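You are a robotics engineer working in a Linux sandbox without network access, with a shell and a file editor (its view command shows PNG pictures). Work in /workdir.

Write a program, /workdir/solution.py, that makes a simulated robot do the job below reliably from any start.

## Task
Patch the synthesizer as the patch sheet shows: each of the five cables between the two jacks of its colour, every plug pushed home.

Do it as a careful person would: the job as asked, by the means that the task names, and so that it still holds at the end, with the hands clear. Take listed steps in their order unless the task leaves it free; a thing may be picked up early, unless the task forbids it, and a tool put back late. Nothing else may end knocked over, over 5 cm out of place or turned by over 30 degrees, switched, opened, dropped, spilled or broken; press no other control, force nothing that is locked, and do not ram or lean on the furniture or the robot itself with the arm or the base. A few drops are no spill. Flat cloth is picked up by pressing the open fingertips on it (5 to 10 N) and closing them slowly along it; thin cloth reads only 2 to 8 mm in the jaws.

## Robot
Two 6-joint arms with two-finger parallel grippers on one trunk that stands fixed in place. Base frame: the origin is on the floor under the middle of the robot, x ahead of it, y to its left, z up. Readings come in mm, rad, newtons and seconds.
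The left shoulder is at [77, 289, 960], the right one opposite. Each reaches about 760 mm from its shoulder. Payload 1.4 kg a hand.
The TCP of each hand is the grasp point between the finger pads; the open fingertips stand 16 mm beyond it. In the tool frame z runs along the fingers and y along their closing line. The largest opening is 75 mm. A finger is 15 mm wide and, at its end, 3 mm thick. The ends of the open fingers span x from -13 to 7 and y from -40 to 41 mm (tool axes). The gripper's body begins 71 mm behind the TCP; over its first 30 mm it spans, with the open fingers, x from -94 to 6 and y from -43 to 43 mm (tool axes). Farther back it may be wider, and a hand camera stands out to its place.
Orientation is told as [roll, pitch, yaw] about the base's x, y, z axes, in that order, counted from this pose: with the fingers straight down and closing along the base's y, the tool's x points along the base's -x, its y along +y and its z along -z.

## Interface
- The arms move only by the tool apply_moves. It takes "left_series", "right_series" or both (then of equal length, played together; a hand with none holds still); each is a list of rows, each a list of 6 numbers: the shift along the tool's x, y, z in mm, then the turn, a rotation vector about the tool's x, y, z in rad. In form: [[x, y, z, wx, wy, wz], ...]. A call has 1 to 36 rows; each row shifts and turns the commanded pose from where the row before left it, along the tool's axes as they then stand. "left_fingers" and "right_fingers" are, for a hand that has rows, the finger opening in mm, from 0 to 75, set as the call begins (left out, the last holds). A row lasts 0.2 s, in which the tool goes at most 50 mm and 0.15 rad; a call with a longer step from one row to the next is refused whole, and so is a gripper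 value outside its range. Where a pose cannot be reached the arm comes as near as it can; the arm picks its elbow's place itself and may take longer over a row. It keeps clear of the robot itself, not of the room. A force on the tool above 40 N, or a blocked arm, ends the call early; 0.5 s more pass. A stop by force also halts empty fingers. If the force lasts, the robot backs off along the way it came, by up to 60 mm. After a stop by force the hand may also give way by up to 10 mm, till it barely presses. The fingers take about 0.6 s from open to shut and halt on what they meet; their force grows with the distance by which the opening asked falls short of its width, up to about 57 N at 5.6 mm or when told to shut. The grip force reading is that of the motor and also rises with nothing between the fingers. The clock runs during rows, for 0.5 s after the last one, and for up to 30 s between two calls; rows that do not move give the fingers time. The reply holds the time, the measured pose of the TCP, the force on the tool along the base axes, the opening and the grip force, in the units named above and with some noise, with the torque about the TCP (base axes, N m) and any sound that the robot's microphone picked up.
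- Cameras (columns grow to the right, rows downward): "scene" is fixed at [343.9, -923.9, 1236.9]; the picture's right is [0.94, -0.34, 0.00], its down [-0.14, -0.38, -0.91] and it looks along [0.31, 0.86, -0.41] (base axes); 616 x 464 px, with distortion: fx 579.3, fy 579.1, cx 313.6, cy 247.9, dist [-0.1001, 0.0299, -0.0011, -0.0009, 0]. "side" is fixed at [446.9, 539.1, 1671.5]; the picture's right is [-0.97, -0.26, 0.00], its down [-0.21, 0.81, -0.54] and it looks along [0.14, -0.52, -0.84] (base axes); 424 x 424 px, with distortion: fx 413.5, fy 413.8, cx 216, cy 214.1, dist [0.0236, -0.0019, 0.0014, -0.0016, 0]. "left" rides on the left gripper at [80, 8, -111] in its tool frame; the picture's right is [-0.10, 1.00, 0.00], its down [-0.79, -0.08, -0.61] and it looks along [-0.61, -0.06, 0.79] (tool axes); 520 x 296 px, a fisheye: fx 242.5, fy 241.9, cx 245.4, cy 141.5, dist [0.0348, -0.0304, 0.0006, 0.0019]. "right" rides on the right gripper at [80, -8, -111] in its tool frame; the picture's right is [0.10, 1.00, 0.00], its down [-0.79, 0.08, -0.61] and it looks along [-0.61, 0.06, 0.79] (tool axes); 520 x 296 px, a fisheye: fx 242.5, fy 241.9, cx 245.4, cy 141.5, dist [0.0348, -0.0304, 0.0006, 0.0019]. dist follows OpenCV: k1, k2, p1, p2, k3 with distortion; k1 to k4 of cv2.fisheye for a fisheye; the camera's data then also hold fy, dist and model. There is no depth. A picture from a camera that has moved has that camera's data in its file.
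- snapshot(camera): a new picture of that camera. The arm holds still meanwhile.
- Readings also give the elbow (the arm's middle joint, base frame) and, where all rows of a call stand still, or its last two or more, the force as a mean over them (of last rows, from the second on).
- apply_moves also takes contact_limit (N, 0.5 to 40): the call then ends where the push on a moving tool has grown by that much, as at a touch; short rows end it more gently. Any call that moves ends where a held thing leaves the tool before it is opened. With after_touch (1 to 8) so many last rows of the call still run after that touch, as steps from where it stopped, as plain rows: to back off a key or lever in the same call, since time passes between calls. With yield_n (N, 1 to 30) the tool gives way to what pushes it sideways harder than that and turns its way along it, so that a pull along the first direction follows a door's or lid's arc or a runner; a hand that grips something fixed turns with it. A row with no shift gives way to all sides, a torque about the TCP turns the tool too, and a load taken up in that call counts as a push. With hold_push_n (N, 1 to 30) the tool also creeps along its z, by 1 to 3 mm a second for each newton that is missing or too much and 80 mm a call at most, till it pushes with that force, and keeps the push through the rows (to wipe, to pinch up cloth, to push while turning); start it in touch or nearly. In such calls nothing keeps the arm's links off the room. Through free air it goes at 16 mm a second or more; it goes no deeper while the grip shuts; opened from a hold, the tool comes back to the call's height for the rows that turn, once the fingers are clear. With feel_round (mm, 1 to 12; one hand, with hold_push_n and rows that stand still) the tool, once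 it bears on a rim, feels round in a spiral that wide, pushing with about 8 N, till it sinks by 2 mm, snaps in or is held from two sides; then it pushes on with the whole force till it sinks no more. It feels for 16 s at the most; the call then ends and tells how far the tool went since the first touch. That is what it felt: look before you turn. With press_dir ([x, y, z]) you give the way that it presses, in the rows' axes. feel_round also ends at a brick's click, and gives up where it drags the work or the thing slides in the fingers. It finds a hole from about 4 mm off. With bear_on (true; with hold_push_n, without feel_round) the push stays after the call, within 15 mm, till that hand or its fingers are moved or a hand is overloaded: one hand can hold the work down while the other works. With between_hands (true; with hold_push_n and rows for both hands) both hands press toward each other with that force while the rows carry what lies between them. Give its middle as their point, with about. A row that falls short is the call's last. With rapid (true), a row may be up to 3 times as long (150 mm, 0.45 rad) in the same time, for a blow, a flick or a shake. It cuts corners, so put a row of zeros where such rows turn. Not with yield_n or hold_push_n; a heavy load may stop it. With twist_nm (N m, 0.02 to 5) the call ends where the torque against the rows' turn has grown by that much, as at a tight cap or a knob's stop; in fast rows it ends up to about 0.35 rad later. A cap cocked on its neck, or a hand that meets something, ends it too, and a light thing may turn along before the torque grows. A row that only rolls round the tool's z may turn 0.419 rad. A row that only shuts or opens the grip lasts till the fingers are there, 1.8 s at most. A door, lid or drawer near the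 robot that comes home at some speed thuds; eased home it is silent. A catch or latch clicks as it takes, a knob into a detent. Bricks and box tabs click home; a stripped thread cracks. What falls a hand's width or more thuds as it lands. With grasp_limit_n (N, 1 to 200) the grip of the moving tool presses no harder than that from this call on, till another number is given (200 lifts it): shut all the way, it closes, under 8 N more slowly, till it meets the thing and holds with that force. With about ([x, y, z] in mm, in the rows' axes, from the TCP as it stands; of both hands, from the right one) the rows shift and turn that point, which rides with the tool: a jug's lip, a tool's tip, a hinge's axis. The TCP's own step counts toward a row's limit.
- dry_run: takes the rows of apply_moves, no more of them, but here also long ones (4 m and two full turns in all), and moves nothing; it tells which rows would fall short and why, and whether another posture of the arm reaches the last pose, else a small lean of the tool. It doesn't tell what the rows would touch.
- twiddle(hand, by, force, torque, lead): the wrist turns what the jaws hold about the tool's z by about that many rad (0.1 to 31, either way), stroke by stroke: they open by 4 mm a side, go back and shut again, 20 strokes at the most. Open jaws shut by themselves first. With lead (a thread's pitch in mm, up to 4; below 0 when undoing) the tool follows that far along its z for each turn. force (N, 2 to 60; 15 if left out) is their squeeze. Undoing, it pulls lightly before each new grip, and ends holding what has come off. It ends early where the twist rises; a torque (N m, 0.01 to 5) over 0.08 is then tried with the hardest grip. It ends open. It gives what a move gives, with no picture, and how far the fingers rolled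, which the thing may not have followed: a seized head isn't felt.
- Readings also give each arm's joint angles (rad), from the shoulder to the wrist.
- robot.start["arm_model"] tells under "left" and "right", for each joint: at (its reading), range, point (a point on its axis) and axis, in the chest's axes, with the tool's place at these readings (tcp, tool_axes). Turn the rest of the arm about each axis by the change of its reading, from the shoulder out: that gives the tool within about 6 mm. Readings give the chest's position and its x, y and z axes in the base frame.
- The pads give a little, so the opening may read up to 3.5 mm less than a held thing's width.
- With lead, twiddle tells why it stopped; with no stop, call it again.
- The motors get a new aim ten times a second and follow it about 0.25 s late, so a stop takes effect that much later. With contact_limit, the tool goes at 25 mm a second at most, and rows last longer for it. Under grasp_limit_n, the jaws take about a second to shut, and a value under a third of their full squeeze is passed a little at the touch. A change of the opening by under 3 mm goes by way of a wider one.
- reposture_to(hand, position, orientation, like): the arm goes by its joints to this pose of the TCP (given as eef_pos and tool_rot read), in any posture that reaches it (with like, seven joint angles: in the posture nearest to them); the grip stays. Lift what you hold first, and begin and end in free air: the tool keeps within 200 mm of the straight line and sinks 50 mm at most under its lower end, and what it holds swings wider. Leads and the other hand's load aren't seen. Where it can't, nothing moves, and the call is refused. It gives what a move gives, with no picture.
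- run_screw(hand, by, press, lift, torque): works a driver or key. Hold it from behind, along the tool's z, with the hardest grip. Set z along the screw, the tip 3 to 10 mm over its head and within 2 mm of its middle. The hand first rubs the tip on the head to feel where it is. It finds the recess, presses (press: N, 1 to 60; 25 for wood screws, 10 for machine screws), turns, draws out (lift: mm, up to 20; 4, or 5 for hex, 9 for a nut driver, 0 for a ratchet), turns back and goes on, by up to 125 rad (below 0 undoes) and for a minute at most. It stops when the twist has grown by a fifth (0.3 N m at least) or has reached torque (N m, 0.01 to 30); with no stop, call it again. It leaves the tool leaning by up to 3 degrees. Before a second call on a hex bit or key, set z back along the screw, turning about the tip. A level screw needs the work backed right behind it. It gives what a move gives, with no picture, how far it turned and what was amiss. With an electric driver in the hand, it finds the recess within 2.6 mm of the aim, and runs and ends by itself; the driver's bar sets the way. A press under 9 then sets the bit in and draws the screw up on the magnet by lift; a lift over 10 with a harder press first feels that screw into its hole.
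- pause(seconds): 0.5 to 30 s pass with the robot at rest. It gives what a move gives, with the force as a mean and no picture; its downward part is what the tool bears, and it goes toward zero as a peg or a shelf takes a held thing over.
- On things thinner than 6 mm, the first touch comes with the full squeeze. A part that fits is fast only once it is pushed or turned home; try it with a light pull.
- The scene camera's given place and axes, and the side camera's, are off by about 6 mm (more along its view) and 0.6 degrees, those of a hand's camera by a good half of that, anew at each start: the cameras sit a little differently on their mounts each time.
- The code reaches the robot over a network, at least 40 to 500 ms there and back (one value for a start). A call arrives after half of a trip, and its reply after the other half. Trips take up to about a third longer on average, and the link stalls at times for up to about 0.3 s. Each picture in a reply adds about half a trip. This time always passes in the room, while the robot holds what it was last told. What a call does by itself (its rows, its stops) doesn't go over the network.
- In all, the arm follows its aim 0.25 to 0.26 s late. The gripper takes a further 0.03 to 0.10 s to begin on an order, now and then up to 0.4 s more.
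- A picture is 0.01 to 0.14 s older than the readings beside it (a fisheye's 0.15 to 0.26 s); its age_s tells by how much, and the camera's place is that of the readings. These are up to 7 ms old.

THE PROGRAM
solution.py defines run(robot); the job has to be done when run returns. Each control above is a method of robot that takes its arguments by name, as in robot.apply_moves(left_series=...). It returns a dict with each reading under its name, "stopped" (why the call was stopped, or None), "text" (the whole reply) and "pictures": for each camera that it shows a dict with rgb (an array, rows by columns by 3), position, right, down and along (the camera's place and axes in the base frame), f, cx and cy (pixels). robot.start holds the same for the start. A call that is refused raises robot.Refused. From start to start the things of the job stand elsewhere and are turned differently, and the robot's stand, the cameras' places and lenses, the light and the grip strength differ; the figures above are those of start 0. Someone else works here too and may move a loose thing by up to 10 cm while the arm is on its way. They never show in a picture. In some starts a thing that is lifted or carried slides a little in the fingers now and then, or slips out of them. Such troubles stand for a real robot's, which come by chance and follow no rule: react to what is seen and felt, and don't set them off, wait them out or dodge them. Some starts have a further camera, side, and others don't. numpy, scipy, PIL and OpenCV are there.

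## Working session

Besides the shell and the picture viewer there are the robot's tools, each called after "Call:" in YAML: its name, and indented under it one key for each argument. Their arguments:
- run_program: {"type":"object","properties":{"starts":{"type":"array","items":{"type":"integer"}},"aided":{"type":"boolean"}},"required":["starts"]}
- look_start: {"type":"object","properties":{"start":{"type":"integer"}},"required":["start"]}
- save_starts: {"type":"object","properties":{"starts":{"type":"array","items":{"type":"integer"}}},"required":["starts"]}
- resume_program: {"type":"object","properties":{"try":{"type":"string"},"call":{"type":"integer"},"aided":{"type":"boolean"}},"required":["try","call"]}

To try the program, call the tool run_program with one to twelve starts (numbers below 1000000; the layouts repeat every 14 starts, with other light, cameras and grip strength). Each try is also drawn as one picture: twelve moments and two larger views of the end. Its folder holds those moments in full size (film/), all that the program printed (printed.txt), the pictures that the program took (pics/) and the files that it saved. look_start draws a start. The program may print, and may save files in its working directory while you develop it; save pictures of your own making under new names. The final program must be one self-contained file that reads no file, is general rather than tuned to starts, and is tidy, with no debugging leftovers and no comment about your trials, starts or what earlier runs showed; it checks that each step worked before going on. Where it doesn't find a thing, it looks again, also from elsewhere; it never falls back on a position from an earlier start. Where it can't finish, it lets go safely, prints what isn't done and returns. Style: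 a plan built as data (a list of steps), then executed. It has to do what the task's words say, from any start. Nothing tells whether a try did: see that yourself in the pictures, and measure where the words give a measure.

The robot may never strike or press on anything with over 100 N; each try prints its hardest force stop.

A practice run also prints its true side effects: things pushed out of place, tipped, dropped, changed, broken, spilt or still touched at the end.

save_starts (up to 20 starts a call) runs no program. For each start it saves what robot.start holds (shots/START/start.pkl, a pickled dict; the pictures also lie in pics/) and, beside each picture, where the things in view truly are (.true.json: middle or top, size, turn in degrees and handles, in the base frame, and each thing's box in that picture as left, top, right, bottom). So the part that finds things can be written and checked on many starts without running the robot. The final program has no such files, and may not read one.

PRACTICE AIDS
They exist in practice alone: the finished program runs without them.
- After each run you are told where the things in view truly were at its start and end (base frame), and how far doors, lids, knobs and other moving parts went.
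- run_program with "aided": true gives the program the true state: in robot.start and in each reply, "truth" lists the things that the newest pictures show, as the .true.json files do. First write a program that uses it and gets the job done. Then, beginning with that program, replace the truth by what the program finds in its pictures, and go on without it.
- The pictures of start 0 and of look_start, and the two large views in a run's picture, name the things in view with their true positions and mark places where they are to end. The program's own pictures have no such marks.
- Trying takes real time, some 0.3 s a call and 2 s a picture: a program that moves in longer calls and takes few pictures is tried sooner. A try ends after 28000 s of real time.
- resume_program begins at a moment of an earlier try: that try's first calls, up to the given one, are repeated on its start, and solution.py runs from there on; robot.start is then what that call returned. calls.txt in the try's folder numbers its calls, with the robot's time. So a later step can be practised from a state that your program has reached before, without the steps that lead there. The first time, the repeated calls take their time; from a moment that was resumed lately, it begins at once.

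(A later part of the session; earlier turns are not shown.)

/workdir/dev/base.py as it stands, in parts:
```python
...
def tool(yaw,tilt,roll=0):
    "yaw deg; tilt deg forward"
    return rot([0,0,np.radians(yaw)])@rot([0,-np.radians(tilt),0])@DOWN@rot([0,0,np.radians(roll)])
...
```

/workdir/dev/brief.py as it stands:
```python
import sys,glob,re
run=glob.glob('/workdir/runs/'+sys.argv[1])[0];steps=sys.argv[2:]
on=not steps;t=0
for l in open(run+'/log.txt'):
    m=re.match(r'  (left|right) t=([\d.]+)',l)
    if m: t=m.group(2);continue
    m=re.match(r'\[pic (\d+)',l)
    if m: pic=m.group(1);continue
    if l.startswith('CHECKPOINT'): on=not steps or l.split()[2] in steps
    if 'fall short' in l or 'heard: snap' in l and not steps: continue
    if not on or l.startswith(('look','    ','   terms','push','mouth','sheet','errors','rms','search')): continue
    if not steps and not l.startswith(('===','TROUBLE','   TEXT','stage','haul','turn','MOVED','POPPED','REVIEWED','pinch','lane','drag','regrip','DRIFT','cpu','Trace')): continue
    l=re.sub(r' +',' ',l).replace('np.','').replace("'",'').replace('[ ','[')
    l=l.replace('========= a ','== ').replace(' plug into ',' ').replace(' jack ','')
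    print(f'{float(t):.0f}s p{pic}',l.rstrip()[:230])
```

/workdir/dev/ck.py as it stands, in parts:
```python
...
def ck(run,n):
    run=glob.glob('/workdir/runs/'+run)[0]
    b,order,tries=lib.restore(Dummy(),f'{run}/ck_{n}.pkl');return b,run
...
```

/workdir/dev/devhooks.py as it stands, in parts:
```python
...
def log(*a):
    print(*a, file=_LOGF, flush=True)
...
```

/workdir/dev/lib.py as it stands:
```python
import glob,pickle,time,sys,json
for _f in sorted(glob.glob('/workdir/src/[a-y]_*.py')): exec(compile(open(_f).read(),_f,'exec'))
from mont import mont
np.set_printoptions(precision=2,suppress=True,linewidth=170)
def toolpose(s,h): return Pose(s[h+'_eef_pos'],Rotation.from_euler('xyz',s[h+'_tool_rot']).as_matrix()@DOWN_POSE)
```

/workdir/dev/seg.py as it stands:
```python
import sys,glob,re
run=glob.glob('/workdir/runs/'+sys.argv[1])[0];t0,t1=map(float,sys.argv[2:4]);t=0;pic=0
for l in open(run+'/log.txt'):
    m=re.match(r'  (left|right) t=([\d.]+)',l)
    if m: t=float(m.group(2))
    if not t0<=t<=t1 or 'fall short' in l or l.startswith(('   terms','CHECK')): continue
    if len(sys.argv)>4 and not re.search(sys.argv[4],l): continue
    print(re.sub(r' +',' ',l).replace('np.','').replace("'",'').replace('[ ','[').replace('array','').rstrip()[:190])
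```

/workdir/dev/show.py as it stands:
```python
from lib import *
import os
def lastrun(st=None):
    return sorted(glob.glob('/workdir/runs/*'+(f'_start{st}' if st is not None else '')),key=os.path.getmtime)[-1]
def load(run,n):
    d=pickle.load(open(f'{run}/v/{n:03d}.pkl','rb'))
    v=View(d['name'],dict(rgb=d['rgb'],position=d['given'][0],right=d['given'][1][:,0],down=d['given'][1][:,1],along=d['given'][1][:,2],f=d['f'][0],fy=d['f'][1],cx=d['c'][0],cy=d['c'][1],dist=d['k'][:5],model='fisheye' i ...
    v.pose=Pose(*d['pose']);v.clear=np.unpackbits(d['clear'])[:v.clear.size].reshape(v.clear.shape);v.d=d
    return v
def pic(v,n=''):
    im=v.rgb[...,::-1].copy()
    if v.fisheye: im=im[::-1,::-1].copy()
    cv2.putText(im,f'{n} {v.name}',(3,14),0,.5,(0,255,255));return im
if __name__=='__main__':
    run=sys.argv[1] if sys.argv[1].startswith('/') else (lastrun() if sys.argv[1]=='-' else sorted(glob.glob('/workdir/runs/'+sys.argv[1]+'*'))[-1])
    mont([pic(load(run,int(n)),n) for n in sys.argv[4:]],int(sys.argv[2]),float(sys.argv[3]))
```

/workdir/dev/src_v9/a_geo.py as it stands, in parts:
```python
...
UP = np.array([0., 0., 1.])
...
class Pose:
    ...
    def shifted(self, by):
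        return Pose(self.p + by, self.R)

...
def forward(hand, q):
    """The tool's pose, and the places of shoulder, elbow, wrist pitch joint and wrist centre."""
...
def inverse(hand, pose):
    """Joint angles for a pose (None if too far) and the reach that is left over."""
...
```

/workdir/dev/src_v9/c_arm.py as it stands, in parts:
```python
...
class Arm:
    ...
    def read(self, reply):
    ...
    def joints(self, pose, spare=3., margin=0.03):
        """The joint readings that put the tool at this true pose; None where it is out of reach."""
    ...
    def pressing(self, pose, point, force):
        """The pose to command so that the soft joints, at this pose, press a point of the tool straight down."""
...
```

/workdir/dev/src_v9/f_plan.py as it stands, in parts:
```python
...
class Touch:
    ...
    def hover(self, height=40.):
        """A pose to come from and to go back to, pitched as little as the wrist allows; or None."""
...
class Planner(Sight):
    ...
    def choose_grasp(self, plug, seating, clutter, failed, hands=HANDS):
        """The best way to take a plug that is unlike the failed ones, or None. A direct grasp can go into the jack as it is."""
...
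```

```bash
cd /workdir/dev; cat ck.py; for r in ../runs/027_* ../runs/026_*; do n=$(basename $r); echo "#### $n $(grep -m2 '^errors' $r/log.txt | cut -d']' -f1 | tr '\n' ' ') $(grep -m1 '^panel' $r/log.txt | cut -c1-40)"; awk '/^=========/{on=($0~/behind/)} on' $r/log.txt | grep -E "^(grasp|pinch|drag|refit|set down|TROUBLE|=====)|grasp_limit_n': 10|holds" | sed -e 's/ direct.*room/ room/' -e 's/ open .*//' -e 's/the purple cable out.*//' -e 's/err=.*F=/F=/' -e "s/{.*//" | cut -c1-110 | head -24; done > /tmp/bo.txt; wc /tmp/bo.txt; head -230 /tmp/bo.txt
```

```text
from show import *
import lib
os.makedirs('/tmp/mock',exist_ok=True);_cwd=os.getcwd();os.chdir('/tmp/mock')
exec(open('/workdir/dev/devhooks.py').read()+open('/workdir/dev/truth.py').read(),lib.__dict__)
os.chdir(_cwd)
lib.log=lambda *a:print('  ',*a)
np.set_printoptions(precision=1,suppress=True,linewidth=170)
class Dummy:
    Refused=RuntimeError
    def dry_run(s,**k): return dict(text='')
def ck(run,n):
    run=glob.glob('/workdir/runs/'+run)[0]
    b,order,tries=lib.restore(Dummy(),f'{run}/ck_{n}.pkl');return b,run
def plug_in_panel(b,p,head,rise):
    return Plug(b.panel@p,b.panel.R@(heading(rad(head))*np.cos(rad(rise))+UP*np.sin(rad(rise))))
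  271  2821 14853 /tmp/bo.txt
#### 027_start2003 errors left [ 0.3  0.1  0.   3.7 -1.4 -3.4 errors right [-0.5  0.1  0.   1.2  3.2  0.7  panel [521.6 -50.9 795.2] 0.026453713363
========= 
grasp right lean 130 roll -25 skew 0 bite 2.4 room 13.6
grasp right lean 130 roll -35 skew -12 bite 1.0 room 15.5
refit by [-0.9  0.3 -0.3] turn -0 evidence 0.45 [1.  0.9 0.  0.8]
set down off by [-2.2  0.4 -0.7  0.3 -0.2  0.2]
  right t=140.1 rows=7 at=[ 678.8 -127.5  759.1] F=[-0.7 -0.8  1.9] w=11.2 
set down off by [ 0.5 -0.1  0.   0.2 -0.   0.1]
========= 
#### 027_start2004 errors left [-0.  -0.2  0.1  5.   0.1 -3.  errors right [ 0.   0.1  0.1  0.5 -1.4 -2.9  panel [523.2 -50.  794. ] -0.33859458188
========= 
grasp right lean 140 roll -30 skew 0 bite 1.8 room 7.4
grasp right lean 130 roll -35 skew -12 bite 1.1 room 15.4
drag left from [185.4  92.5 -51.5] to [125.8 223.6 -51.5] tilt 45 roll 38 upright 0.3
set down off by [-2.1  1.3 -2.   0.1  0.6  0.1]
========= 
grasp left lean -40 roll -30 skew 0 bite 1.8 room 2.3
grasp right lean 140 roll -35 skew -24 bite 1.1 room 4.8
pinch left at [135.  224.6 -51.5] tilt 32 yaw -19 cost 1.3 room 21
set down off by [-3.9  1.9 -1.9  0.3  0.6  0.3]
========= 
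grasp left lean 110 roll 0 skew 0 bite 6.0 room 16.5
grasp right lean 80 roll 0 skew 12 bite 6.0 room 16.5
grasp left lean 110 roll 25 skew 0 bite 2.6 room 6.9
grasp right lean 80 roll 25 skew 0 bite 2.6 room 7.0
refit by [-1.1  2.4  1.6] turn 0 evidence 0.93 [1. 1. 0. 1.]
set down off by [-1.1 -2.   0.  -0.3  0.5  0. ]
  right t=281.8 rows=7 at=[490.2  23.6 810.5] F=[ 2.3 -1.1  7.5] w=10.9 
set down off by [ 1.5 -0.8  1.8  0.2 -0.2  0.2]
========= 
#### 027_start2005 errors left [ 0.   0.1 -0.1 -3.5  0.4 -1.  errors right [-0.1 -0.1 -0.1 -5.2 -0.6 -3.3  panel [521.5 -43.6 794.6] -0.27293966383
========= 
grasp right lean 120 roll -30 skew 0 bite 1.8 room 6.0
grasp right lean 140 roll -30 skew -24 bite 1.8 room 14.6
refit by [ 4.   0.9 -0.4] turn 1 evidence 0.63 [1.  0.9 0.  0.9]
set down off by [-10.7  -3.8 -17.2  -1.1   3.3  -0.4]
  right t=152.2 rows=7 at=[ 688.6 -118.1  764.1] F=[3.1 0.3 4.6] w=0.0 
TROUBLE the plug's body is not in the jaws (they read 0.0 mm) 
========= 
grasp right lean 140 roll -10 skew -36 bite 4.5 room 1.9
grasp right lean 140 roll -35 skew -24 bite 1.0 room 11.6
refit by [ 1.8 -1.6 -3.2] turn 4 evidence 0.48 [1.  0.9 0.  0.9]
set down off by [ -7.9  -1.2 -16.9  -0.7   3.3  -0.4]
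  right t=217.6 rows=7 at=[ 724.3 -119.7  753.5] F=[2.5 0.5 2.3] w=0.0 
TROUBLE the plug's body is not in the jaws (they read 0.0 mm) 
========= 
grasp right lean 120 roll -35 skew -36 bite 1.0 room 8.9
refit by [-1.8 -7.6 -1.5] turn 5 evidence 0.79 [1.  1.  0.  0.9]
set down off by [ 2.   0.2  1.  -0.  -0.4 -0.1]
  right t=281.9 rows=7 at=[ 701.4 -124.5  761.5] F=[-3.2 -1.5  3.7] w=0.0 
TROUBLE the plug's body is not in the jaws (they read 0.0 mm) 
========= 
grasp right lean 130 roll -35 skew -36 bite 1.0 room 14.4
refit by [-1.1 -1.1 -3.8] turn 5 evidence 0.76 [1.  1.  0.  0.9]
set down off by [ 2.   0.2  0.5  0.  -0.6 -0.1]
#### 027_start2007 errors left [ 0.1  0.1 -0.   2.6  0.3 -2.9 errors right [ 0.1  0.   0.2  0.9 -2.7  1.6  panel [522.9 -48.9 794.5] 0.444897713803
========= 
grasp right lean 140 roll -30 skew 0 bite 1.7 room 7.5
grasp right lean 130 roll -35 skew -12 bite 1.0 room 15.5
pinch left at [189.6 104.8 -51.5] tilt 52 yaw -35 cost 3.5 room 4
drag left from [186.4  93.2 -51.5] to [127.9 224.8 -51.5] tilt 45 roll 38 upright 0.3
set down off by [-4.3  3.2 -4.4  0.1  0.9 -0.1]
========= 
grasp left lean -40 roll -30 skew 0 bite 1.8 room 4.8
grasp right lean 140 roll -35 skew -24 bite 1.1 room 5.8
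pinch left at [130.8 227.9 -51.5] tilt 28 yaw -4 cost 1.2 room 18
set down off by [-9.3  2.2 -5.5  0.4  2.  -0.1]
========= 
grasp left lean 120 roll 0 skew 0 bite 6.0 room 13.3
grasp right lean 80 roll 10 skew 12 bite 4.6 room 10.9
grasp left lean 80 roll 5 skew 0 bite 5.5 room 14.5
grasp right lean -70 roll 0 skew 0 bite 6.0 room 16.5
refit by [0.8 2.  0.2] turn -0 evidence 0.93 [1. 1. 0. 1.]
set down off by [-2.4 -2.5 -0.3 -0.3  0.8  0. ]
  right t=278.9 rows=7 at=[535.5  38.3 810.7] F=[-4.3 -3.3  5.5] w=11.1 
set down off by [-0.1  0.1  0.9  0.1 -0.2 -0.2]
========= 
#### 027_start2008 errors left [ 0.1 -0.   0.1  1.4  0.1  3.8 errors right [-0.1  0.2  0.1 -0.5 -0.3  0.7  panel [528.  -87.9 797.7] 0.599554783400
========= 
grasp right lean 140 roll -30 skew 0 bite 1.7 room 7.4
grasp right lean 130 roll -35 skew -12 bite 1.0 room 15.5
refit by [ 0.3 -0.6 -2.6] turn -2 evidence 0.25 [1.  0.9 0.1 0.7]
set down off by [-0.8 -0.8 -2.2 -0.1  0.4 -0.2]
  right t=142.2 rows=7 at=[ 686.1 -167.5  759.3] F=[-2.8  0.   1.7] w=11.1 
set down off by [-0.4  0.1  1.4  0.8 -0.  -0.1]
========= 
#### 027_start2009 errors left [-0.1  0.1  0.1  0.2  0.2  0.2 errors right [ 0.2  0.   0.  -0.2 -1.3  1.   panel [523.3 -50.7 795.9] -0.29082594232
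========= 
grasp right lean 140 roll -30 skew 0 bite 1.7 room 7.5
grasp right lean 130 roll -35 skew -12 bite 1.0 room 15.5
drag left from [184.1  92.2 -51.5] to [124.9 223.4 -51.5] tilt 45 roll 38 upright 0.3
set down off by [-3.9  2.5 -4.2  0.4  0.6  0.2]
========= 
grasp left lean -40 roll -30 skew 0 bite 1.8 room 2.7
grasp right lean 140 roll -35 skew -24 bite 1.1 room 5.9
pinch left at [130.7 226.1 -51.5] tilt 32 yaw -4 cost 1.3 room 14
set down off by [-9.5  1.3 -4.1  0.   1.9  0.1]
========= 
TROUBLE no loose purple plug is in sight 
========= 
TROUBLE no loose purple plug is in sight 
========= 
TROUBLE no loose purple plug is in sight 
========= 
TROUBLE no loose purple plug is in sight 
========= 
TROUBLE no loose purple plug is in sight 
========= 
TROUBLE no loose purple plug is in sight 
#### 027_start2010 errors left [ 0.   0.1  0.1  3.2 -0.3 -0.1 errors right [ 0.  -0.1  0.1  1.6 -2.1 -4.6  panel [464.5 100.3 797.6] -44.4733228493
========= 
#### 027_start2012 errors left [ 0.1  0.  -0.   3.1 -1.2 -2.9 errors right [ 0.2  0.2  0.   1.9 -2.7 -0.2  panel [525.9  56.  793.3] 2.935786752461
========= 
grasp left lean -40 roll -30 skew 0 bite 1.8 room 5.2
pinch left at [194.9 100.7 -51.5] tilt 48 yaw -34 cost 2.6 room 6
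drag left from [185.   92.3 -51.5] to [111.9 216.4 -51.5] tilt 45 roll 14 upright 0.3
set down off by [-4.2  1.6 -3.3  0.1  0.7  0.2]
========= 
grasp left lean -60 roll -25 skew -36 bite 2.5 room 2.7
grasp left lean 80 roll -30 skew -12 bite 1.8 room 10.2
pinch left at [119.2 221.5 -51.5] tilt 24 yaw -39 cost 1.0 room 34
set down off by [-5.3  1.9 -3.7  0.5  1.1  0.1]
========= 
grasp left lean 80 roll 25 skew 0 bite 2.7 room 6.8
grasp right lean 65 roll 35 skew 0 bite 1.3 room 6.6
grasp left lean 90 roll 0 skew -12 bite 6.0 room 16.5
grasp right lean -50 roll -5 skew -12 bite 5.4 room 14.4
refit by [-1.4  1.6  2.7] turn -4 evidence 0.89 [1.  1.  0.1 1. ]
set down off by [-0.7 -0.3  0.6  0.4  0.6  0.5]
  right t=279.6 rows=7 at=[552.4  98.  816.3] F=[-0.6 -0.2  1. ] w=0.9 
TROUBLE the right arm was stopped: stopped in row 1 (right hand): the held thing left the tool; the commanded 
========= 
grasp left lean 80 roll 25 skew 0 bite 2.9 room 7.0
grasp right lean 80 roll 25 skew 12 bite 2.9 room 8.2
grasp left lean 90 roll 0 skew -12 bite 6.0 room 16.5
grasp right lean -50 roll 0 skew -12 bite 6.0 room 16.5
#### 027_start2014 errors left [ 0.1 -0.1 -0.  -2.2  0.   0.8 errors right [-0.1  0.1 -0.   3.   1.1 -2.   panel [466.6 -94.2 798.1] 44.97569777801
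========= 
#### 027_start2015 errors left [ 0.1  0.1 -0.  -3.3 -0.5 -3.1 errors right [-0.1  0.1 -0.   0.  -0.1  2.4  panel [522.8 -50.4 797.7] -0.25190900353
========= 
grasp right lean 140 roll -30 skew 0 bite 1.8 room 7.1
grasp right lean 130 roll -35 skew -12 bite 1.0 room 15.5
refit by [ 0.5 -0.7 -1.9] turn 2 evidence 0.60 [1.  0.9 0.  0.9]
set down off by [-2.  -0.5 -1.9  0.   0.2 -0.1]
  right t=141.3 rows=7 at=[ 718.9 -128.4  762.7] F=[-4.5 -1.   2.5] w=9.3 
TROUBLE the right arm was stopped: stopped in row 2 (right hand): the held thing left the tool; the commanded 
========= 
grasp right lean 130 roll -25 skew 0 bite 2.5 room 12.9
grasp right lean 130 roll -35 skew -12 bite 1.0 room 15.5
refit by [ 0.3 -0.5 -1.3] turn -1 evidence 0.53 [1.  0.9 0.  0.9]
set down off by [-1.8 -0.2 -0.8 -0.1 -0.   0.1]
  right t=188.5 rows=7 at=[ 679.  -128.3  760.4] F=[-2.2 -0.4  2.8] w=10.9 
set down off by [ 2.4 -0.4 -0.  -0.2 -0.1 -0.1]
========= 
#### 027_start2024 errors left [ 0.1  0.1  0.1  3.  -0.1  0.3 errors right [-0.  -0.2  0.1  1.4 -2.  -4.9  panel [464.1 100.2 798.5] -44.5183898929
========= 
#### 027_start2028 errors left [ 0.1 -0.1 -0.  -2.2  0.2  0.7 errors right [-0.2  0.1  0.   3.   1.1 -2.2  panel [466.6 -94.6 797.6] 44.93638818080
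========= 
#### 026_start1008 errors left [ 0.   0.1  0.2 -1.3 -0.  -0.1 errors right [-0.1  0.1  0.1  1.5  1.9  5.6  panel [524.3  -6.  795.5] 0.065154841177
========= 
grasp right lean 140 roll -30 skew 0 bite 1.7 room 7.3
grasp right lean 140 roll -35 skew -12 bite 1.0 room 9.9
drag left from [179.4  90.6 -51.5] to [140.8 165.3 -51.5] tilt 50 roll 15 upright 0.3
set down off by [-3.6  0.3 -3.7  0.2  0.8 -0. ]
========= 
grasp right lean 140 roll -30 skew -12 bite 1.8 room 0.9
grasp left lean -40 roll -35 skew 12 bite 1.0 room 0.3
grasp right lean 140 roll -35 skew -36 bite 1.0 room 7.5
pinch left at [148.6 172.2 -51.5] tilt 36 yaw -20 cost 1.8 room 11
set down off by [-9.8  1.5 -5.2  0.4  2.3  0.1]
holds 0.366378
holds 0.21327627
========= 
grasp left lean 80 roll 0 skew -12 bite 6.0 room 16.5
grasp right lean 90 roll 0 skew 0 bite 6.0 room 16.5
grasp left lean 65 roll 0 skew 0 bite 6.0 room 14.3
grasp right lean 110 roll 0 skew 0 bite 6.0 room 16.4
refit by [-0.9  0.3  1.8] turn 0 evidence 0.90 [1. 1. 0. 1.]
set down off by [ 0.4 -0.4 -0.3 -0.5 -0.3 -0.1]
  right t=312.6 rows=7 at=[459.1 -45.6 812. ] F=[1.3 1.2 7.7] w=11.3 
set down off by [-0.4  0.2 -0.5 -0.3 -0.1 -0.3]
========= 
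#### 026_start1009 errors left [ 0.3  0.1 -0.   3.6 -1.4 -3.5 errors right [-0.7  0.1  0.1  1.2  3.3  1.3  panel [522.1 -51.1 795.5] -0.24617276116
========= 
grasp right lean 130 roll -25 skew 0 bite 2.5 room 13.1
grasp right lean 130 roll -35 skew -12 bite 1.1 room 15.4
refit by [-0.3  2.1 -0.9] turn 0 evidence 0.50 [1.  0.9 0.  0.9]
set down off by [ 1.   0.1  0.5  0.4 -0.7  0.2]
  right t=164.8 rows=7 at=[ 681.4 -126.2  759.8] F=[3.2 1.3 4. ] w=11.2 
set down off by [ 1.2 -2.   0.4 -0.2 -0.2 -0.2]
========= 
#### 026_start1011  
#### 026_start1012 errors left [-0.2  0.1  0.1  1.1  1.   1.3 errors right [-0.   0.1  0.1 -1.1 -0.5  0.9  panel [522.1 -49.5 794.1] 0.728419880156
========= 
grasp right lean 140 roll -30 skew 0 bite 1.8 room 7.2
grasp right lean 130 roll -35 skew -12 bite 1.0 room 15.5
drag left from [182.4  92.  -51.5] to [125.1 224.1 -51.5] tilt 45 roll 38 upright 0.3
set down off by [-2.7  2.2 -2.4  0.2  0.5 -0.1]
========= 
grasp left lean -40 roll -30 skew 0 bite 1.8 room 3.8
grasp right lean 140 roll -35 skew -24 bite 1.1 room 5.1
pinch left at [127.9 226.1 -51.5] tilt 32 yaw 11 cost 1.2 room 15
set down off by [-7.7  1.3 -2.9  0.3  1.5  0. ]
========= 
grasp left lean 120 roll 0 skew 0 bite 6.0 room 16.5
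grasp right lean 80 roll 0 skew 0 bite 6.0 room 16.5
grasp left lean 100 roll 0 skew 0 bite 6.0 room 16.5
grasp right lean -60 roll 0 skew 0 bite 6.0 room 16.5
refit by [-0.7  0.8 -0.1] turn -0 evidence 0.89 [1.  1.  0.  0.9]
set down off by [-1.1 -1.8 -0.4 -0.2  0.1 -0. ]
  right t=313.0 rows=7 at=[524.7  -3.6 809.1] F=[-2.8 -2.3  3.4] w=10.8 
set down off by [ 1.5 -1.4  1.5 -0.1 -0.2 -0.2]
========= 
#### 026_start1014 errors left [ 0.   0.   0.1  1.2 -0.1  2.8 errors right [ 0.   0.2  0.1 -0.6 -0.2  0.4  panel [528.  -89.  795.3] 1.106357059459
========= 
grasp right lean 120 roll -30 skew 0 bite 1.8 room 5.7
grasp right lean 130 roll -35 skew -12 bite 1.1 room 15.5
refit by [ 0.4  2.5 -1.5] turn 1 evidence 0.48 [1.  0.9 0.  0.9]
set down off by [ 0.1 -0.7  0.6  0.  -0.4  0. ]
  right t=153.2 rows=7 at=[ 726.6 -160.5  759. ] F=[-3.5  0.4  2.3] w=11.2 
set down off by [ 0.6 -0.4  3.8 -0.  -0.1 -0.2]
========= 
#### 026_start1016 errors left [ 0.2  0.   0.   3.1 -0.3 -0.1 errors right [-0.2 -0.1  0.1  1.5 -2.  -5.2  panel [464.8 100.  797.8] -44.3284562636
========= 
#### 026_start1017 errors left [ 0.5  0.   0.1  1.1 -2.1  3.3 errors right [-0.1  0.1 -0.1 -2.7  0.3 -0.2  panel [525.5 -46.6 795. ] 0.315698691066
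========= 
grasp right lean 120 roll -30 skew 0 bite 1.8 room 6.4
grasp right lean 140 roll -30 skew -24 bite 1.8 room 14.6
drag left from [181.2  91.5 -51.5] to [134.7 195.6 -51.5] tilt 45 roll 38 upright 0.3
set down off by [-2.2  1.  -3.6  0.2  0.5 -0. ]
```

```bash
cd /workdir/dev; ls ../runs/027_start2005/ck*; cat > t1.py <<'EOF'
from ck import *
b,run=ck('027_start2005',int(sys.argv[1]))
for plug in b.lying['purple']:
    g=b.choose_grasp(plug,{},np.zeros((0,3)),[],['right'])
    arm=g.arm
    for name,p in (('hover',g.hover()),('tool',g.tool),('press',arm.pressing(g.tool.shifted(-2*UP),[0,0,16],3))):
        q=arm.joints(p,-10,-.2)
        print(name,p.p,'q',np.round(q,2).tolist() if q is not None else None,'model left',inverse('right',p.shifted(-arm.shift))[1],'real left',inverse('right',p)[1],'cmd',forward('right',q)[0].p if q is not None else None, 'cmd left',inverse('right',forward('right',q)[0])[1] if q is not None else None)
EOF
python t1.py 62; grep -n "CHECKPOINT" ../runs/027_start2005/log.txt | head -3
```

```text
../runs/027_start2005/ck_1038.pkl
../runs/027_start2005/ck_1097.pkl
../runs/027_start2005/ck_1132.pkl
../runs/027_start2005/ck_125.pkl
../runs/027_start2005/ck_151.pkl
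../runs/027_start2005/ck_177.pkl
../runs/027_start2005/ck_206.pkl
../runs/027_start2005/ck_248.pkl
../runs/027_start2005/ck_280.pkl
../runs/027_start2005/ck_316.pkl
../runs/027_start2005/ck_422.pkl
../runs/027_start2005/ck_515.pkl
../runs/027_start2005/ck_606.pkl
../runs/027_start2005/ck_64.pkl
../runs/027_start2005/ck_678.pkl
../runs/027_start2005/ck_700.pkl
../runs/027_start2005/ck_722.pkl
../runs/027_start2005/ck_744.pkl
../runs/027_start2005/ck_766.pkl
../runs/027_start2005/ck_796.pkl
../runs/027_start2005/ck_838.pkl
../runs/027_start2005/ck_851.pkl
../runs/027_start2005/ck_920.pkl
../runs/027_start2005/ck_953.pkl
../runs/027_start2005/ck_96.pkl
../runs/027_start2005/ck_976.pkl
88:CHECKPOINT 64 0
140:CHECKPOINT 96 1
191:CHECKPOINT 125 2Traceback (most recent call last):
  File "/workdir/dev/t1.py", line 2, in <module>
    b,run=ck('027_start2005',int(sys.argv[1]))
          ~~^^^^^^^^^^^^^^^^^^^^^^^^^^^^^^^^^^
  File "/workdir/dev/ck.py", line 13, in ck
    b,order,tries=lib.restore(Dummy(),f'{run}/ck_{n}.pkl');return b,run
                  ~~~~~~~~~~~^^^^^^^^^^^^^^^^^^^^^^^^^^^^^
  File "<string>", line 76, in restore
FileNotFoundError: [Errno 2] No such file or directory: '/workdir/runs/027_start2005/ck_62.pkl'
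```

```bash
cd /workdir/dev; python t1.py 64; python seg.py 027_start2005 205 222 | grep -v " at \[.*evidence\|cheapest" | cut -c1-200; python seg.py 027_start2005 270 290 | grep -v " at \[.*evidence\|cheapest" | cut -c1-200;  python show.py 027_start2005 2 1.5 24 30 35 40
```

```text
   grasp right lean 120 roll -30 skew 0 bite 1.7 direct False cost 16.2 room 6.2 open 28.0 deeper 0.0 clutter 0/0
hover [ 662.3 -139.9  793.7] q [0.2, 1.2, 0.86, 0.58, 0.45, -1.36] model left 24.184141508841492 real left 43.76859223803501 cmd [ 662.2 -146.4  779.5] cmd left 24.352563865281297
tool [ 678.9 -119.3  763.7] q [0.23, 1.42, 0.54, 0.67, 0.43, -1.33] model left 5.531401333575047 real left 25.089962142208492 cmd [ 679.1 -126.3  749.7] cmd left 5.61195779902738
press [ 672.1 -121.8  754.2] q [0.23, 1.42, 0.54, 0.7, 0.42, -1.33] model left 5.545571008312493 real left 25.144328959322706 cmd [ 671.9 -128.9  740.8] cmd left 5.626546946391386
   grasp right lean 130 roll -35 skew -24 bite 1.0 direct False cost 18.0 room 14.9 open 32.0 deeper 0.0 clutter 0/0
hover [ 694.  -136.3  788.3] q [0.23, 1.21, 0.97, 0.19, 0.29, -1.0] model left 33.48932158936367 real left 52.872642580413356 cmd [ 696.7 -142.   770.2] cmd left 33.68541131493134
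tool [ 719.9 -119.   763.2] q [0.24, 1.5, 0.49, 0.38, 0.27, -0.99] model left 3.8460929075304193 real left 23.181464426482705 cmd [ 723.  -124.9  745.5] cmd left 3.912187347608551
press [ 711.8 -121.3  750.6] q [0.24, 1.51, 0.48, 0.42, 0.27, -0.99] model left 3.7747332166538854 real left 23.142206918814622 cmd [ 714.2 -127.4  733.6] cmd left 3.840492694298973
 right t=210.3 rows=25 at=[694.3 -142.1 783.3] err=[-3.2 -1.4 0.1] F=[-2.7 0.3 0.7] w=24.0 {right_fingers: 24.0} g=0.1
[pic 30 right]
refit by [1.8 -1.6 -3.2] turn 4 evidence 0.48 [1. 0.9 0. 0.9]
 right t=212.4 rows=6 at=[718.2 -125.6 760.2] err=[-2. -0.8 -2.7] F=[4.6 0.8 -1.1] w=24.0 {} g=0.1
 right t=214.4 rows=7 at=[716.8 -121.1 742. ] err=[-1.6 0.6 -3.4] F=[4.2 0.6 -1.6] w=24.0 {} g=0.0
set down off by [-7.9 -1.2 -16.9 -0.7 3.3 -0.4]
 right t=217.6 rows=7 at=[724.3 -119.7 753.5] err=[6.5 2.2 7.4] F=[2.5 0.5 2.3] w=0.0 {grasp_limit_n: 10, right_fingers: 0.0} g=0.3
 right t=219.5 rows=5 at=[726.8 -119.2 760.1] err=[9.3 2.7 13.7] F=[-3.8 -0.3 3.1] w=23.9 {grasp_limit_n: 200, right_fingers: 24.0} g=0.0
 right t=221.1 rows=5 at=[719.7 -133.4 818. ] err=[20.9 11.3 36.2] F=[-0.6 1.3 7.3] w=23.8 {} g=0.0
TROUBLE the plugs body is not in the jaws (they read 0.0 mm)
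 right t=274.6 rows=27 at=[677.3 -134.4 796.2] err=[0.1 -1.1 4.1] F=[0.7 -0.5 0.9] w=26.0 {right_fingers: 26.0} g=0.0
[pic 35 right]
refit by [-1.8 -7.6 -1.5] turn 5 evidence 0.79 [1. 1. 0. 0.9]
 right t=276.7 rows=6 at=[693.4 -130. 768.2] err=[-1.6 -1. 2.2] F=[1.6 0.3 0.1] w=26.0 {} g=0.0
 right t=278.7 rows=7 at=[701.1 -124.8 761.9] err=[9.5 2.2 11.5] F=[-0.2 -0.1 3.8] w=25.9 {} g=0.0
set down off by [2. 0.2 1. -0. -0.4 -0.1]
 right t=281.9 rows=7 at=[701.4 -124.5 761.5] err=[9.8 2.4 11.1] F=[-3.2 -1.5 3.7] w=0.0 {grasp_limit_n: 10, right_fingers: 0.0} g=10.5
 right t=284.2 rows=5 at=[701.7 -124.8 762. ] err=[10. 2.1 11.7] F=[0.1 0.1 3.1] w=25.8 {grasp_limit_n: 200, right_fingers: 26.0} g=0.1
 right t=285.8 rows=5 at=[676.4 -146.4 785.4] err=[-1.3 -0.6 -2.1] F=[0.5 -0.4 -2.3] w=26.0 {} g=0.0
TROUBLE the plugs body is not in the jaws (they read 0.0 mm)
```

View /workdir/dev/m.png

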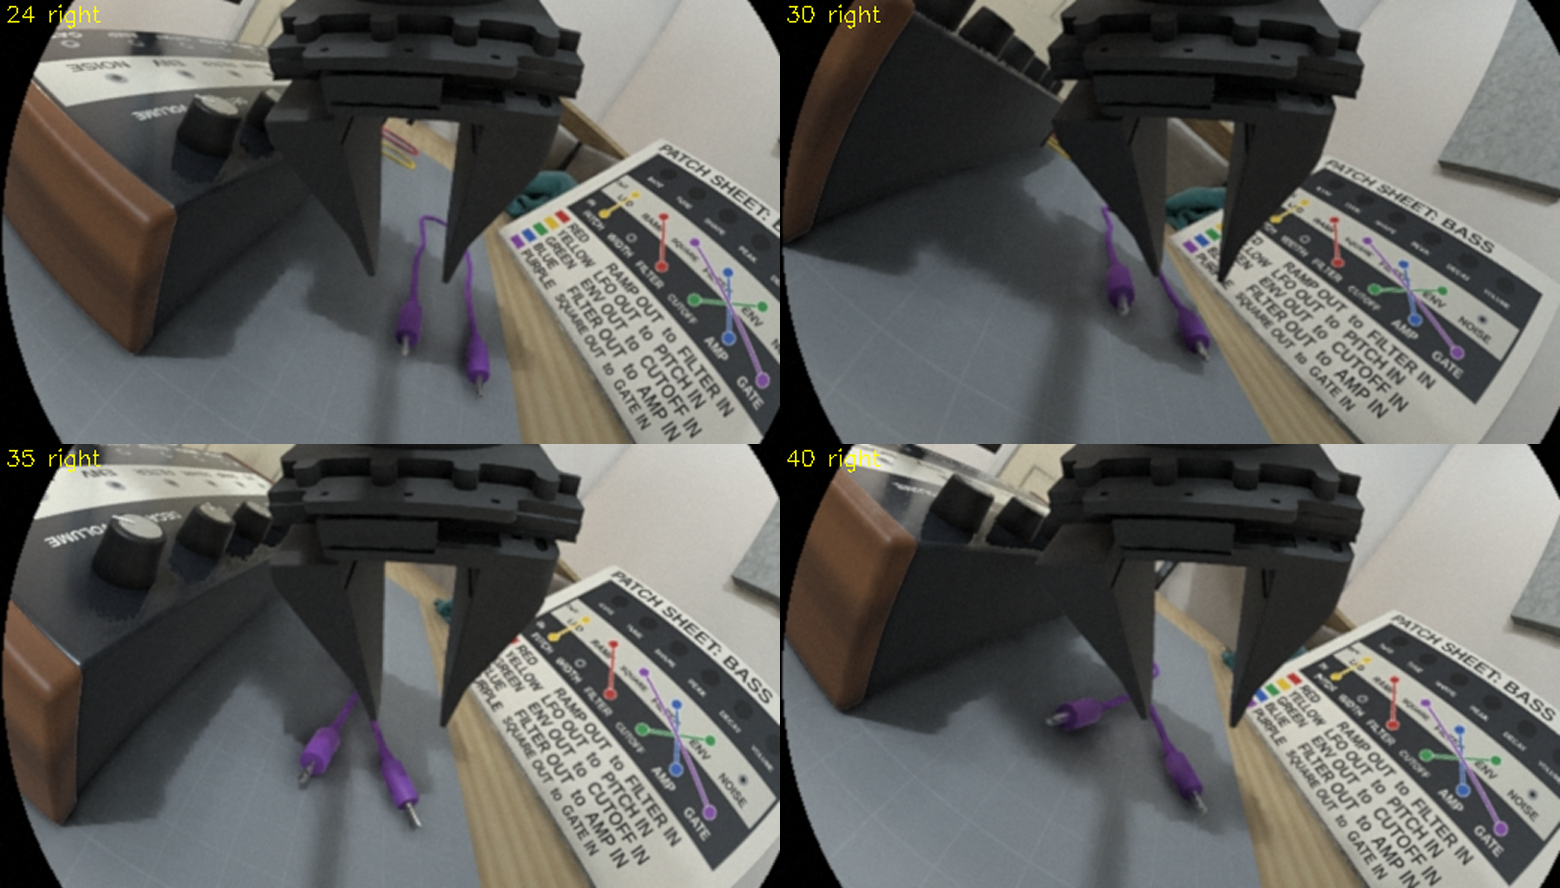

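```bash
cd /workdir/dev; python - <<'EOF'
import glob,re,os
for r in sorted(glob.glob('../runs/0[12]*')):
    p=r+'/log.txt'
    if not os.path.exists(p): continue
    L=open(p).read().splitlines()
    errs=[l.split(']')[0][7:] for l in L if l.startswith('errors')]
    for i,l in enumerate(L):
        if l.startswith('set down off by'):
            v=[float(x) for x in re.findall(r'-?\d+\.?\d*',l)]
            if v[2]<-7 or v[2]>7: print(os.path.basename(r),int(r.split('start')[1])%14,L[i-1][:100],'|',v[:3], [e for e in errs if e.split()[0]==L[i-1].split()[0]])
EOF
for r in ../runs/02[67]*; do n=$(basename $r); s=${n#*start}; echo "$((s%14)) $n $(grep -m2 '^errors' $r/log.txt | cut -d']' -f1 | tr '\n' ' ')"; done | sort -n
```

```text
015_start8 8   left t=1367.7 rows=5 at=[493.6 138.1 838.7] err=[-15.9   3.9  19.4] F=[-2.1 -4.  28.7] w=28.0 {}  | [-9.7, 3.1, 19.9] ['left [ 0.   0.1  0.   3.1 -0.3 -0.2']
017_start17 3   right t=922.5 rows=7 at=[ 676.  -131.7  755.8] err=[2.1 0.2 3.5] F=[3.7 0.1 1.6] w=32.0 {}  | [-4.0, -1.6, -7.2] ['right [-0.   0.   0.1 -5.4 -0.4 -2.8']
017_start23 9   right t=574.8 rows=4 at=[ 688.9 -112.   763.9] err=[ 3.2 -0.3  7.2] F=[-3.2 -1.4  5. ] w=23.9 {}  | [2.9, -0.1, 7.3] ['right [-0.   0.1  0.  -2.9  0.3 -0.2']
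020_start34 6   right t=583.5 rows=6 at=[ 539.2 -593.2  756.2] err=[ 1.1 -2.5 14. ] F=[-2.9  3.4 10.4] w=31.9 {}  | [-1.9, 2.5, 7.1] ['right [-0.1  0.   0.1 -0.6 -0.1  0.5']
020_start35 7   right t=643.0 rows=6 at=[ 519.5 -562.3  755.2] err=[-4.3  6.3 13.9] F=[-2.3 10.5 17.5] w=30.0 {}  | [-3.3, 6.5, 7.2] ['right [ 0.1  0.   0.1 -0.1 -1.2  0.6']
022_start52 10   right t=3258.1 rows=5 at=[523.7 -61.5 825.6] err=[0.5 1.8 7.2] F=[-5.8  0.2  7.9] w=29.8 {} g=0.0  | [1.8, 0.5, 7.1] ['right [ 0.2  0.2  0.   2.2 -2.8 -0.3']
026_start1017 9   right t=949.3 rows=4 at=[551.5 -36.6 826.8] err=[3.6 1.2 8.8] F=[-1.  -1.1  7.3] w=29.9 {} g=0.2  | [1.3, 1.0, 9.0] ['right [-0.1  0.1 -0.1 -2.7  0.3 -0.2']
026_start1030 8   left t=1372.2 rows=6 at=[333.2 207.9 814. ] err=[-17.9 -11.8 -17.3] F=[-10.3  -7.2   7.2] w=28.1 { | [-11.9, -7.9, -16.9] ['left [ 0.1  0.1 -0.   3.1 -0.3 -0.2']
026_start1034 12   right t=1449.2 rows=7 at=[ 663.3 -378.9  772.5] err=[12.3 -5.3 17.4] F=[-3.7  2.   9.7] w=31.8 {}  | [4.9, -2.4, 8.5] ['right [-0.2  0.   0.   3.   1.2 -2.1']
027_start2005 3   right t=148.9 rows=6 at=[ 672.5 -122.   745.4] err=[-5.7 -2.3 -7. ] F=[ 2.3  1.8 -2.4] w=28.0 {} g | [-10.7, -3.8, -17.2] ['right [-0.1 -0.1 -0.1 -5.2 -0.6 -3.3']
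027_start2005 3   right t=214.4 rows=7 at=[ 716.8 -121.1  742. ] err=[-1.6  0.6 -3.4] F=[ 4.2  0.6 -1.6] w=24.0 {} g | [-7.9, -1.2, -16.9] ['right [-0.1 -0.1 -0.1 -5.2 -0.6 -3.3']
027_start2005 3   right t=1529.4 rows=7 at=[ 697.9 -116.6  752.5] err=[-2.8 -0.1  0.2] F=[ 4.2  1.1 -1.9] w=34.0 {}  | [-9.2, -2.5, -11.3] ['right [-0.1 -0.1 -0.1 -5.2 -0.6 -3.3']
027_start2005 3   right t=1638.4 rows=7 at=[ 696.3 -116.9  745.8] err=[-2.9 -1.4 -6.3] F=[ 3.5  0.3 -1.2] w=34.0 {}  | [-10.1, -3.7, -17.9] ['right [-0.1 -0.1 -0.1 -5.2 -0.6 -3.3']
027_start2005 3   right t=1886.3 rows=7 at=[ 703.7 -114.9  751.7] err=[ 2.2 -1.4  0.2] F=[ 4.1 -0.3  1.7] w=33.8 {}  | [-5.1, -1.5, -11.5] ['right [-0.1 -0.1 -0.1 -5.2 -0.6 -3.3']
027_start2007 5   right t=1176.8 rows=5 at=[ 481.1 -405.1  769.3] err=[-1.4 -1.1 12.7] F=[-1.4  2.8 23.3] w=10.2 {}  | [-1.5, -0.8, 10.1] ['right [ 0.1  0.   0.2  0.9 -2.7  1.6']
027_start2007 5   right t=1823.3 rows=4 at=[387.6 -38.4 818.4] err=[ 3.6 -0.4  9.8] F=[-0.3 -1.   5.3] w=27.9 {} g=0 | [2.0, 0.1, 9.5] ['right [ 0.1  0.   0.2  0.9 -2.7  1.6']
027_start2010 8   left t=1512.4 rows=5 at=[ 220.2 -157.5  778.3] err=[0.6 1.5 8. ] F=[ 2.7 -0.9  6.2] w=10.3 {} g=50 | [0.2, 0.8, 8.0] ['left [ 0.   0.1  0.1  3.2 -0.3 -0.1']
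027_start2014 12   right t=856.2 rows=6 at=[ 572.9 -179.2  827.8] err=[12.5  0.  19.8] F=[ 2.7  3.  18.7] w=27.8 {} g | [4.8, 1.2, 12.2] ['right [-0.1  0.1 -0.   3.   1.1 -2. ']
0 026_start1008 errors left [ 0.   0.1  0.2 -1.3 -0.  -0.1 errors right [-0.1  0.1  0.1  1.5  1.9  5.6 
1 026_start1009 errors left [ 0.3  0.1 -0.   3.6 -1.4 -3.5 errors right [-0.7  0.1  0.1  1.2  3.3  1.3 
1 027_start2003 errors left [ 0.3  0.1  0.   3.7 -1.4 -3.4 errors right [-0.5  0.1  0.   1.2  3.2  0.7 
2 027_start2004 errors left [-0.  -0.2  0.1  5.   0.1 -3.  errors right [ 0.   0.1  0.1  0.5 -1.4 -2.9 
3 026_start1011 
3 027_start2005 errors left [ 0.   0.1 -0.1 -3.5  0.4 -1.  errors right [-0.1 -0.1 -0.1 -5.2 -0.6 -3.3 
4 026_start1012 errors left [-0.2  0.1  0.1  1.1  1.   1.3 errors right [-0.   0.1  0.1 -1.1 -0.5  0.9 
5 027_start2007 errors left [ 0.1  0.1 -0.   2.6  0.3 -2.9 errors right [ 0.1  0.   0.2  0.9 -2.7  1.6 
6 026_start1014 errors left [ 0.   0.   0.1  1.2 -0.1  2.8 errors right [ 0.   0.2  0.1 -0.6 -0.2  0.4 
6 027_start2008 errors left [ 0.1 -0.   0.1  1.4  0.1  3.8 errors right [-0.1  0.2  0.1 -0.5 -0.3  0.7 
7 027_start2009 errors left [-0.1  0.1  0.1  0.2  0.2  0.2 errors right [ 0.2  0.   0.  -0.2 -1.3  1.  
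8 026_start1016 errors left [ 0.2  0.   0.   3.1 -0.3 -0.1 errors right [-0.2 -0.1  0.1  1.5 -2.  -5.2 
8 026_start1030 errors left [ 0.1  0.1 -0.   3.1 -0.3 -0.2 errors right [-0.  -0.   0.1  1.5 -2.  -4.6 
8 027_start2010 errors left [ 0.   0.1  0.1  3.2 -0.3 -0.1 errors right [ 0.  -0.1  0.1  1.6 -2.1 -4.6 
8 027_start2024 errors left [ 0.1  0.1  0.1  3.  -0.1  0.3 errors right [-0.  -0.2  0.1  1.4 -2.  -4.9 
9 026_start1017 errors left [ 0.5  0.   0.1  1.1 -2.1  3.3 errors right [-0.1  0.1 -0.1 -2.7  0.3 -0.2 
10 027_start2012 errors left [ 0.1  0.  -0.   3.1 -1.2 -2.9 errors right [ 0.2  0.2  0.   1.9 -2.7 -0.2 
11 026_start1019 errors left [ 0.  -0.   0.  -1.   0.  -0.8 errors right [ 0.3  0.   0.  -1.1 -3.   0.5 
12 026_start1020 errors left [ 0.  -0.  -0.1 -2.5  0.   1.  errors right [-0.2  0.1  0.2  2.9  1.2 -1.5 
12 026_start1034 errors left [ 0.1 -0.1  0.1 -2.4  0.1  0.7 errors right [-0.2  0.   0.   3.   1.2 -2.1 
12 027_start2014 errors left [ 0.1 -0.1 -0.  -2.2  0.   0.8 errors right [-0.1  0.1 -0.   3.   1.1 -2.  
12 027_start2028 errors left [ 0.1 -0.1 -0.  -2.2  0.2  0.7 errors right [-0.2  0.1  0.   3.   1.1 -2.2 
13 026_start1021 errors left [-0.   0.   0.  -3.3 -0.2 -3.  errors right [ 0.1  0.1 -0.   0.  -0.3  2.5 
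13 027_start2015 errors left [ 0.1  0.1 -0.  -3.3 -0.5 -3.1 errors right [-0.1  0.1 -0.   0.  -0.1  2.4 
```

```bash
cd /workdir/dev; python brief.py 027_start2024 | cut -c1-170; python brief.py 027_start2012 | cut -c1-170
```

```text
120s p18 ========= the purple cable out from behind the synthesizer
120s p18 == green OUT5
219s p24 == blue IN5
318s p31 regrip [1.4 2.3 1. ]
332s p31 == blue OUT4
452s p40 == green IN4
552s p47 regrip [1.2 1. -0.1]
567s p47 == purple IN6
590s p49 haul left at [37. -277. -45.5] heading -0 rise 0 roll 0 lean 140 room 13 other [37. -347.] cost 5.1
590s p49 haul right at [39.5 -342.3 -45.5] heading -30 rise 0 roll 0 lean 110 room 46 other [74.5 -281.7] cost 5.1
590s p49 haul left at [37. -277. -45.5] heading -0 rise 0 roll 0 lean 140 room 13 other [37. -347.] cost 5.1
590s p49 haul right at [39.5 -342.3 -45.5] heading -30 rise 0 roll 0 lean 110 room 46 other [74.5 -281.7] cost 5.1
653s p50 == purple IN6
737s p56 == purple OUT3
974s p67 == yellow OUT1
1118s p73 == yellow IN1
1257s p79 == red OUT2
1410s p87 == red IN3
1642s p109 haul left at [1.7 -360.7 -40.9] heading 45 rise 20 roll 0 lean 60 room 47 other [-47.7 -311.3] cost 6.7
1658s p109  TEXT [heard: pop]
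1699s p109 == red IN3
1830s p117 regrip [1.1 0.7 -0.3]
1843s p117 == red OUT2
1970s p124 regrip [0.8 -0.8 0.7]
1985s p124 regrip [1.2 -0.1 -0.7]
2004s p124 regrip [0.7 0.7 -0.3]
2035s p126 TROUBLE the plug does not go home
2040s p126 == red OUT2
2085s p128 regrip [1.2 0.6 -0.9]
2104s p128 regrip [-0.4 0.2 -1.2]
2124s p128 regrip [-0.1 0.6 -2.1]
2155s p130 TROUBLE the plug does not go home
2160s p130 == red OUT2
2262s p138 cpu 307.599247201
88s p18 ========= the purple cable out from behind the synthesizer
88s p18 haul left at [34.5 449.7 -54.5] heading 30 rise 0 roll 0 lean 100 room 46 other [-0.5 510.3] cost 20.1
111s p20 haul left at [-58. 120. 14.8] heading -90 rise 30 roll 0 lean -40 room 53 other [12. 120.] cost 13.2
129s p22 pinch left at [194.9 100.7 -51.5] tilt 48 yaw -34 cost 2.6 room 6
129s p22 lane [array([-58., 72.]), array([12., 72.])] heading -90 yaw 3
129s p22 drag left from [185. 92.3 -51.5] to [111.9 216.4 -51.5] tilt 45 roll 14 upright 0.3
149s p22 ========= the purple cable out from behind the synthesizer
149s p22 haul left at [34.5 449.7 -54.5] heading 30 rise 0 roll 0 lean 100 room 46 other [-0.5 510.3] cost 20.1
178s p25 haul left at [-58. 72. 10.6] heading -90 rise 20 roll 0 lean -60 room 39 other [12. 72.] cost 12.3
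178s p25 haul left at [-58. 72. 6.] heading -90 rise 0 roll 0 lean 80 room 16 other [12. 72.] cost 11.6
195s p27 pinch left at [119.2 221.5 -51.5] tilt 24 yaw -39 cost 1.0 room 34
195s p27 lane [array([-58., 96.]), array([12., 96.])] heading -90 yaw 3
231s p27 ========= the purple cable out from behind the synthesizer
231s p27 haul left at [34.5 449.7 -54.5] heading 30 rise 0 roll 0 lean 100 room 46 other [-0.5 510.3] cost 20.1
245s p29 haul left at [-72.1 470.2 -54.5] heading -15 rise 0 roll 0 lean 80 room 40 other [-53.9 537.8] cost 20.3
245s p29 haul right at [-20.5 -510.3 -45.8] heading -30 rise 30 roll 0 lean 65 room 62 other [14.5 -449.7] cost 10.3
245s p29 haul left at [-72.1 470.2 -54.5] heading -15 rise 0 roll 0 lean 90 room 48 other [-53.9 537.8] cost 20.3
245s p29 haul right at [-18.3 -576.7 -45.8] heading 45 rise 30 roll 0 lean -50 room 61 other [-67.7 -527.3] cost 12.1
277s p30  TEXT [stopped in row 1 (right hand): the held thing left the tool; the commanded pose is now the measured one]
280s p30 TROUBLE the right arm was stopped: stopped in row 1 (right hand): the held thing left the tool; the commanded pose is now the measured one
290s p30 ========= the purple cable out from behind the synthesizer
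290s p30 haul left at [34.5 449.7 -54.5] heading 30 rise 0 roll 0 lean 100 room 46 other [-0.5 510.3] cost 20.1
310s p33 haul left at [-72.1 470.2 -54.5] heading -15 rise 0 roll 0 lean 80 room 40 other [-53.9 537.8] cost 20.3
310s p33 haul right at [-0.5 -510.3 -49.9] heading -30 rise 20 roll 0 lean 80 room 55 other [34.5 -449.7] cost 9.9
310s p33 haul left at [-72.1 470.2 -54.5] heading -15 rise 0 roll 0 lean 90 room 48 other [-53.9 537.8] cost 20.3
310s p33 haul right at [-18.3 -576.7 -45.8] heading 45 rise 30 roll 0 lean -50 room 61 other [-67.7 -527.3] cost 12.1
350s p34 TROUBLE the plug has slipped
360s p34 ========= the purple cable out from behind the synthesizer
360s p34 haul left at [34.5 449.7 -54.5] heading 30 rise 0 roll 0 lean 100 room 46 other [-0.5 510.3] cost 20.1
373s p36 haul left at [54.5 449.7 -54.5] heading 30 rise 0 roll 0 lean 110 room 42 other [19.5 510.3] cost 20.1
373s p36 haul right at [-20.5 -510.3 -49.9] heading -30 rise 20 roll 0 lean 75 room 56 other [14.5 -449.7] cost 9.9
373s p36 haul left at [-72.1 470.2 -54.5] heading -15 rise 0 roll 0 lean 80 room 40 other [-53.9 537.8] cost 20.3
373s p36 haul right at [-0.5 -510.3 -49.9] heading -30 rise 20 roll 0 lean 80 room 55 other [34.5 -449.7] cost 9.9
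448s p37 ========= the purple cable out from behind the synthesizer
448s p37 haul left at [34.5 449.7 -54.5] heading 30 rise 0 roll 0 lean 100 room 46 other [-0.5 510.3] cost 20.1
465s p40 DRIFT (float64(13.466470954284505), float64(3.4557407356811645)) 7
465s p40 == green OUT5
536s p46 == blue IN5
682s p55 regrip [0.5 -0.8 -0.6]
692s p55 == blue OUT4
766s p62 == green IN4
845s p70 regrip [-0.2 1.8 -0.9]
856s p70 == purple IN6
994s p79 regrip [0.1 1.8 -0.1]
1005s p79 == purple OUT3
1025s p83 DRIFT (float64(2.803020316887647), float64(8.180238051225716)) 5
1158s p99 haul right at [-36.8 -302.9 -45.5] heading -105 rise 0 roll 0 lean 60 room 16 other [30.8 -321.1] cost 4.3
1161s p99  TEXT [heard: pop]
1194s p99 == purple IN6
1274s p106 == purple OUT3
1370s p114 == yellow OUT1
1492s p122 regrip [0.3 -2.1 0.6]
1492s p122 TROUBLE the plug has slipped
1500s p122 == yellow OUT1
1521s p125 TROUBLE the plug does not stand in its
1527s p125 == yellow OUT1
1636s p133 regrip [-0.2 -0.5 -0.9]
1645s p133 == yellow IN1
1812s p153 DRIFT (float64(2.7899097258947867), float64(5.54448190273115)) 15
1829s p153 haul left at [-52.1 470.2 -49.9] heading -15 rise 20 roll 0 lean 60 room 46 other [-33.9 537.8] cost 19.4
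1843s p153  TEXT [heard: pop]
1879s p153 == yellow OUT1
1884s p154 DRIFT (float64(156.19803635868476), float64(7.093761428427456)) 6
1986s p161 regrip [0.3 0.4 0.2]
2006s p163 == yellow IN1
2038s p166 TROUBLE the plugs body is not in the jaws (they read 24.3 mm)
2044s p166 == yellow IN1
2121s p172 regrip [0.5 -1. -0.7]
2132s p172 == red OUT2
2270s p184 regrip [-0.2 -0. 0.4]
2287s p184 regrip [0.6 0.2 -0.5]
2304s p184 regrip [0.3 0.1 -0. ]
2351s p188 TROUBLE the plug does not go home
2357s p188 cpu 455.805085326
```

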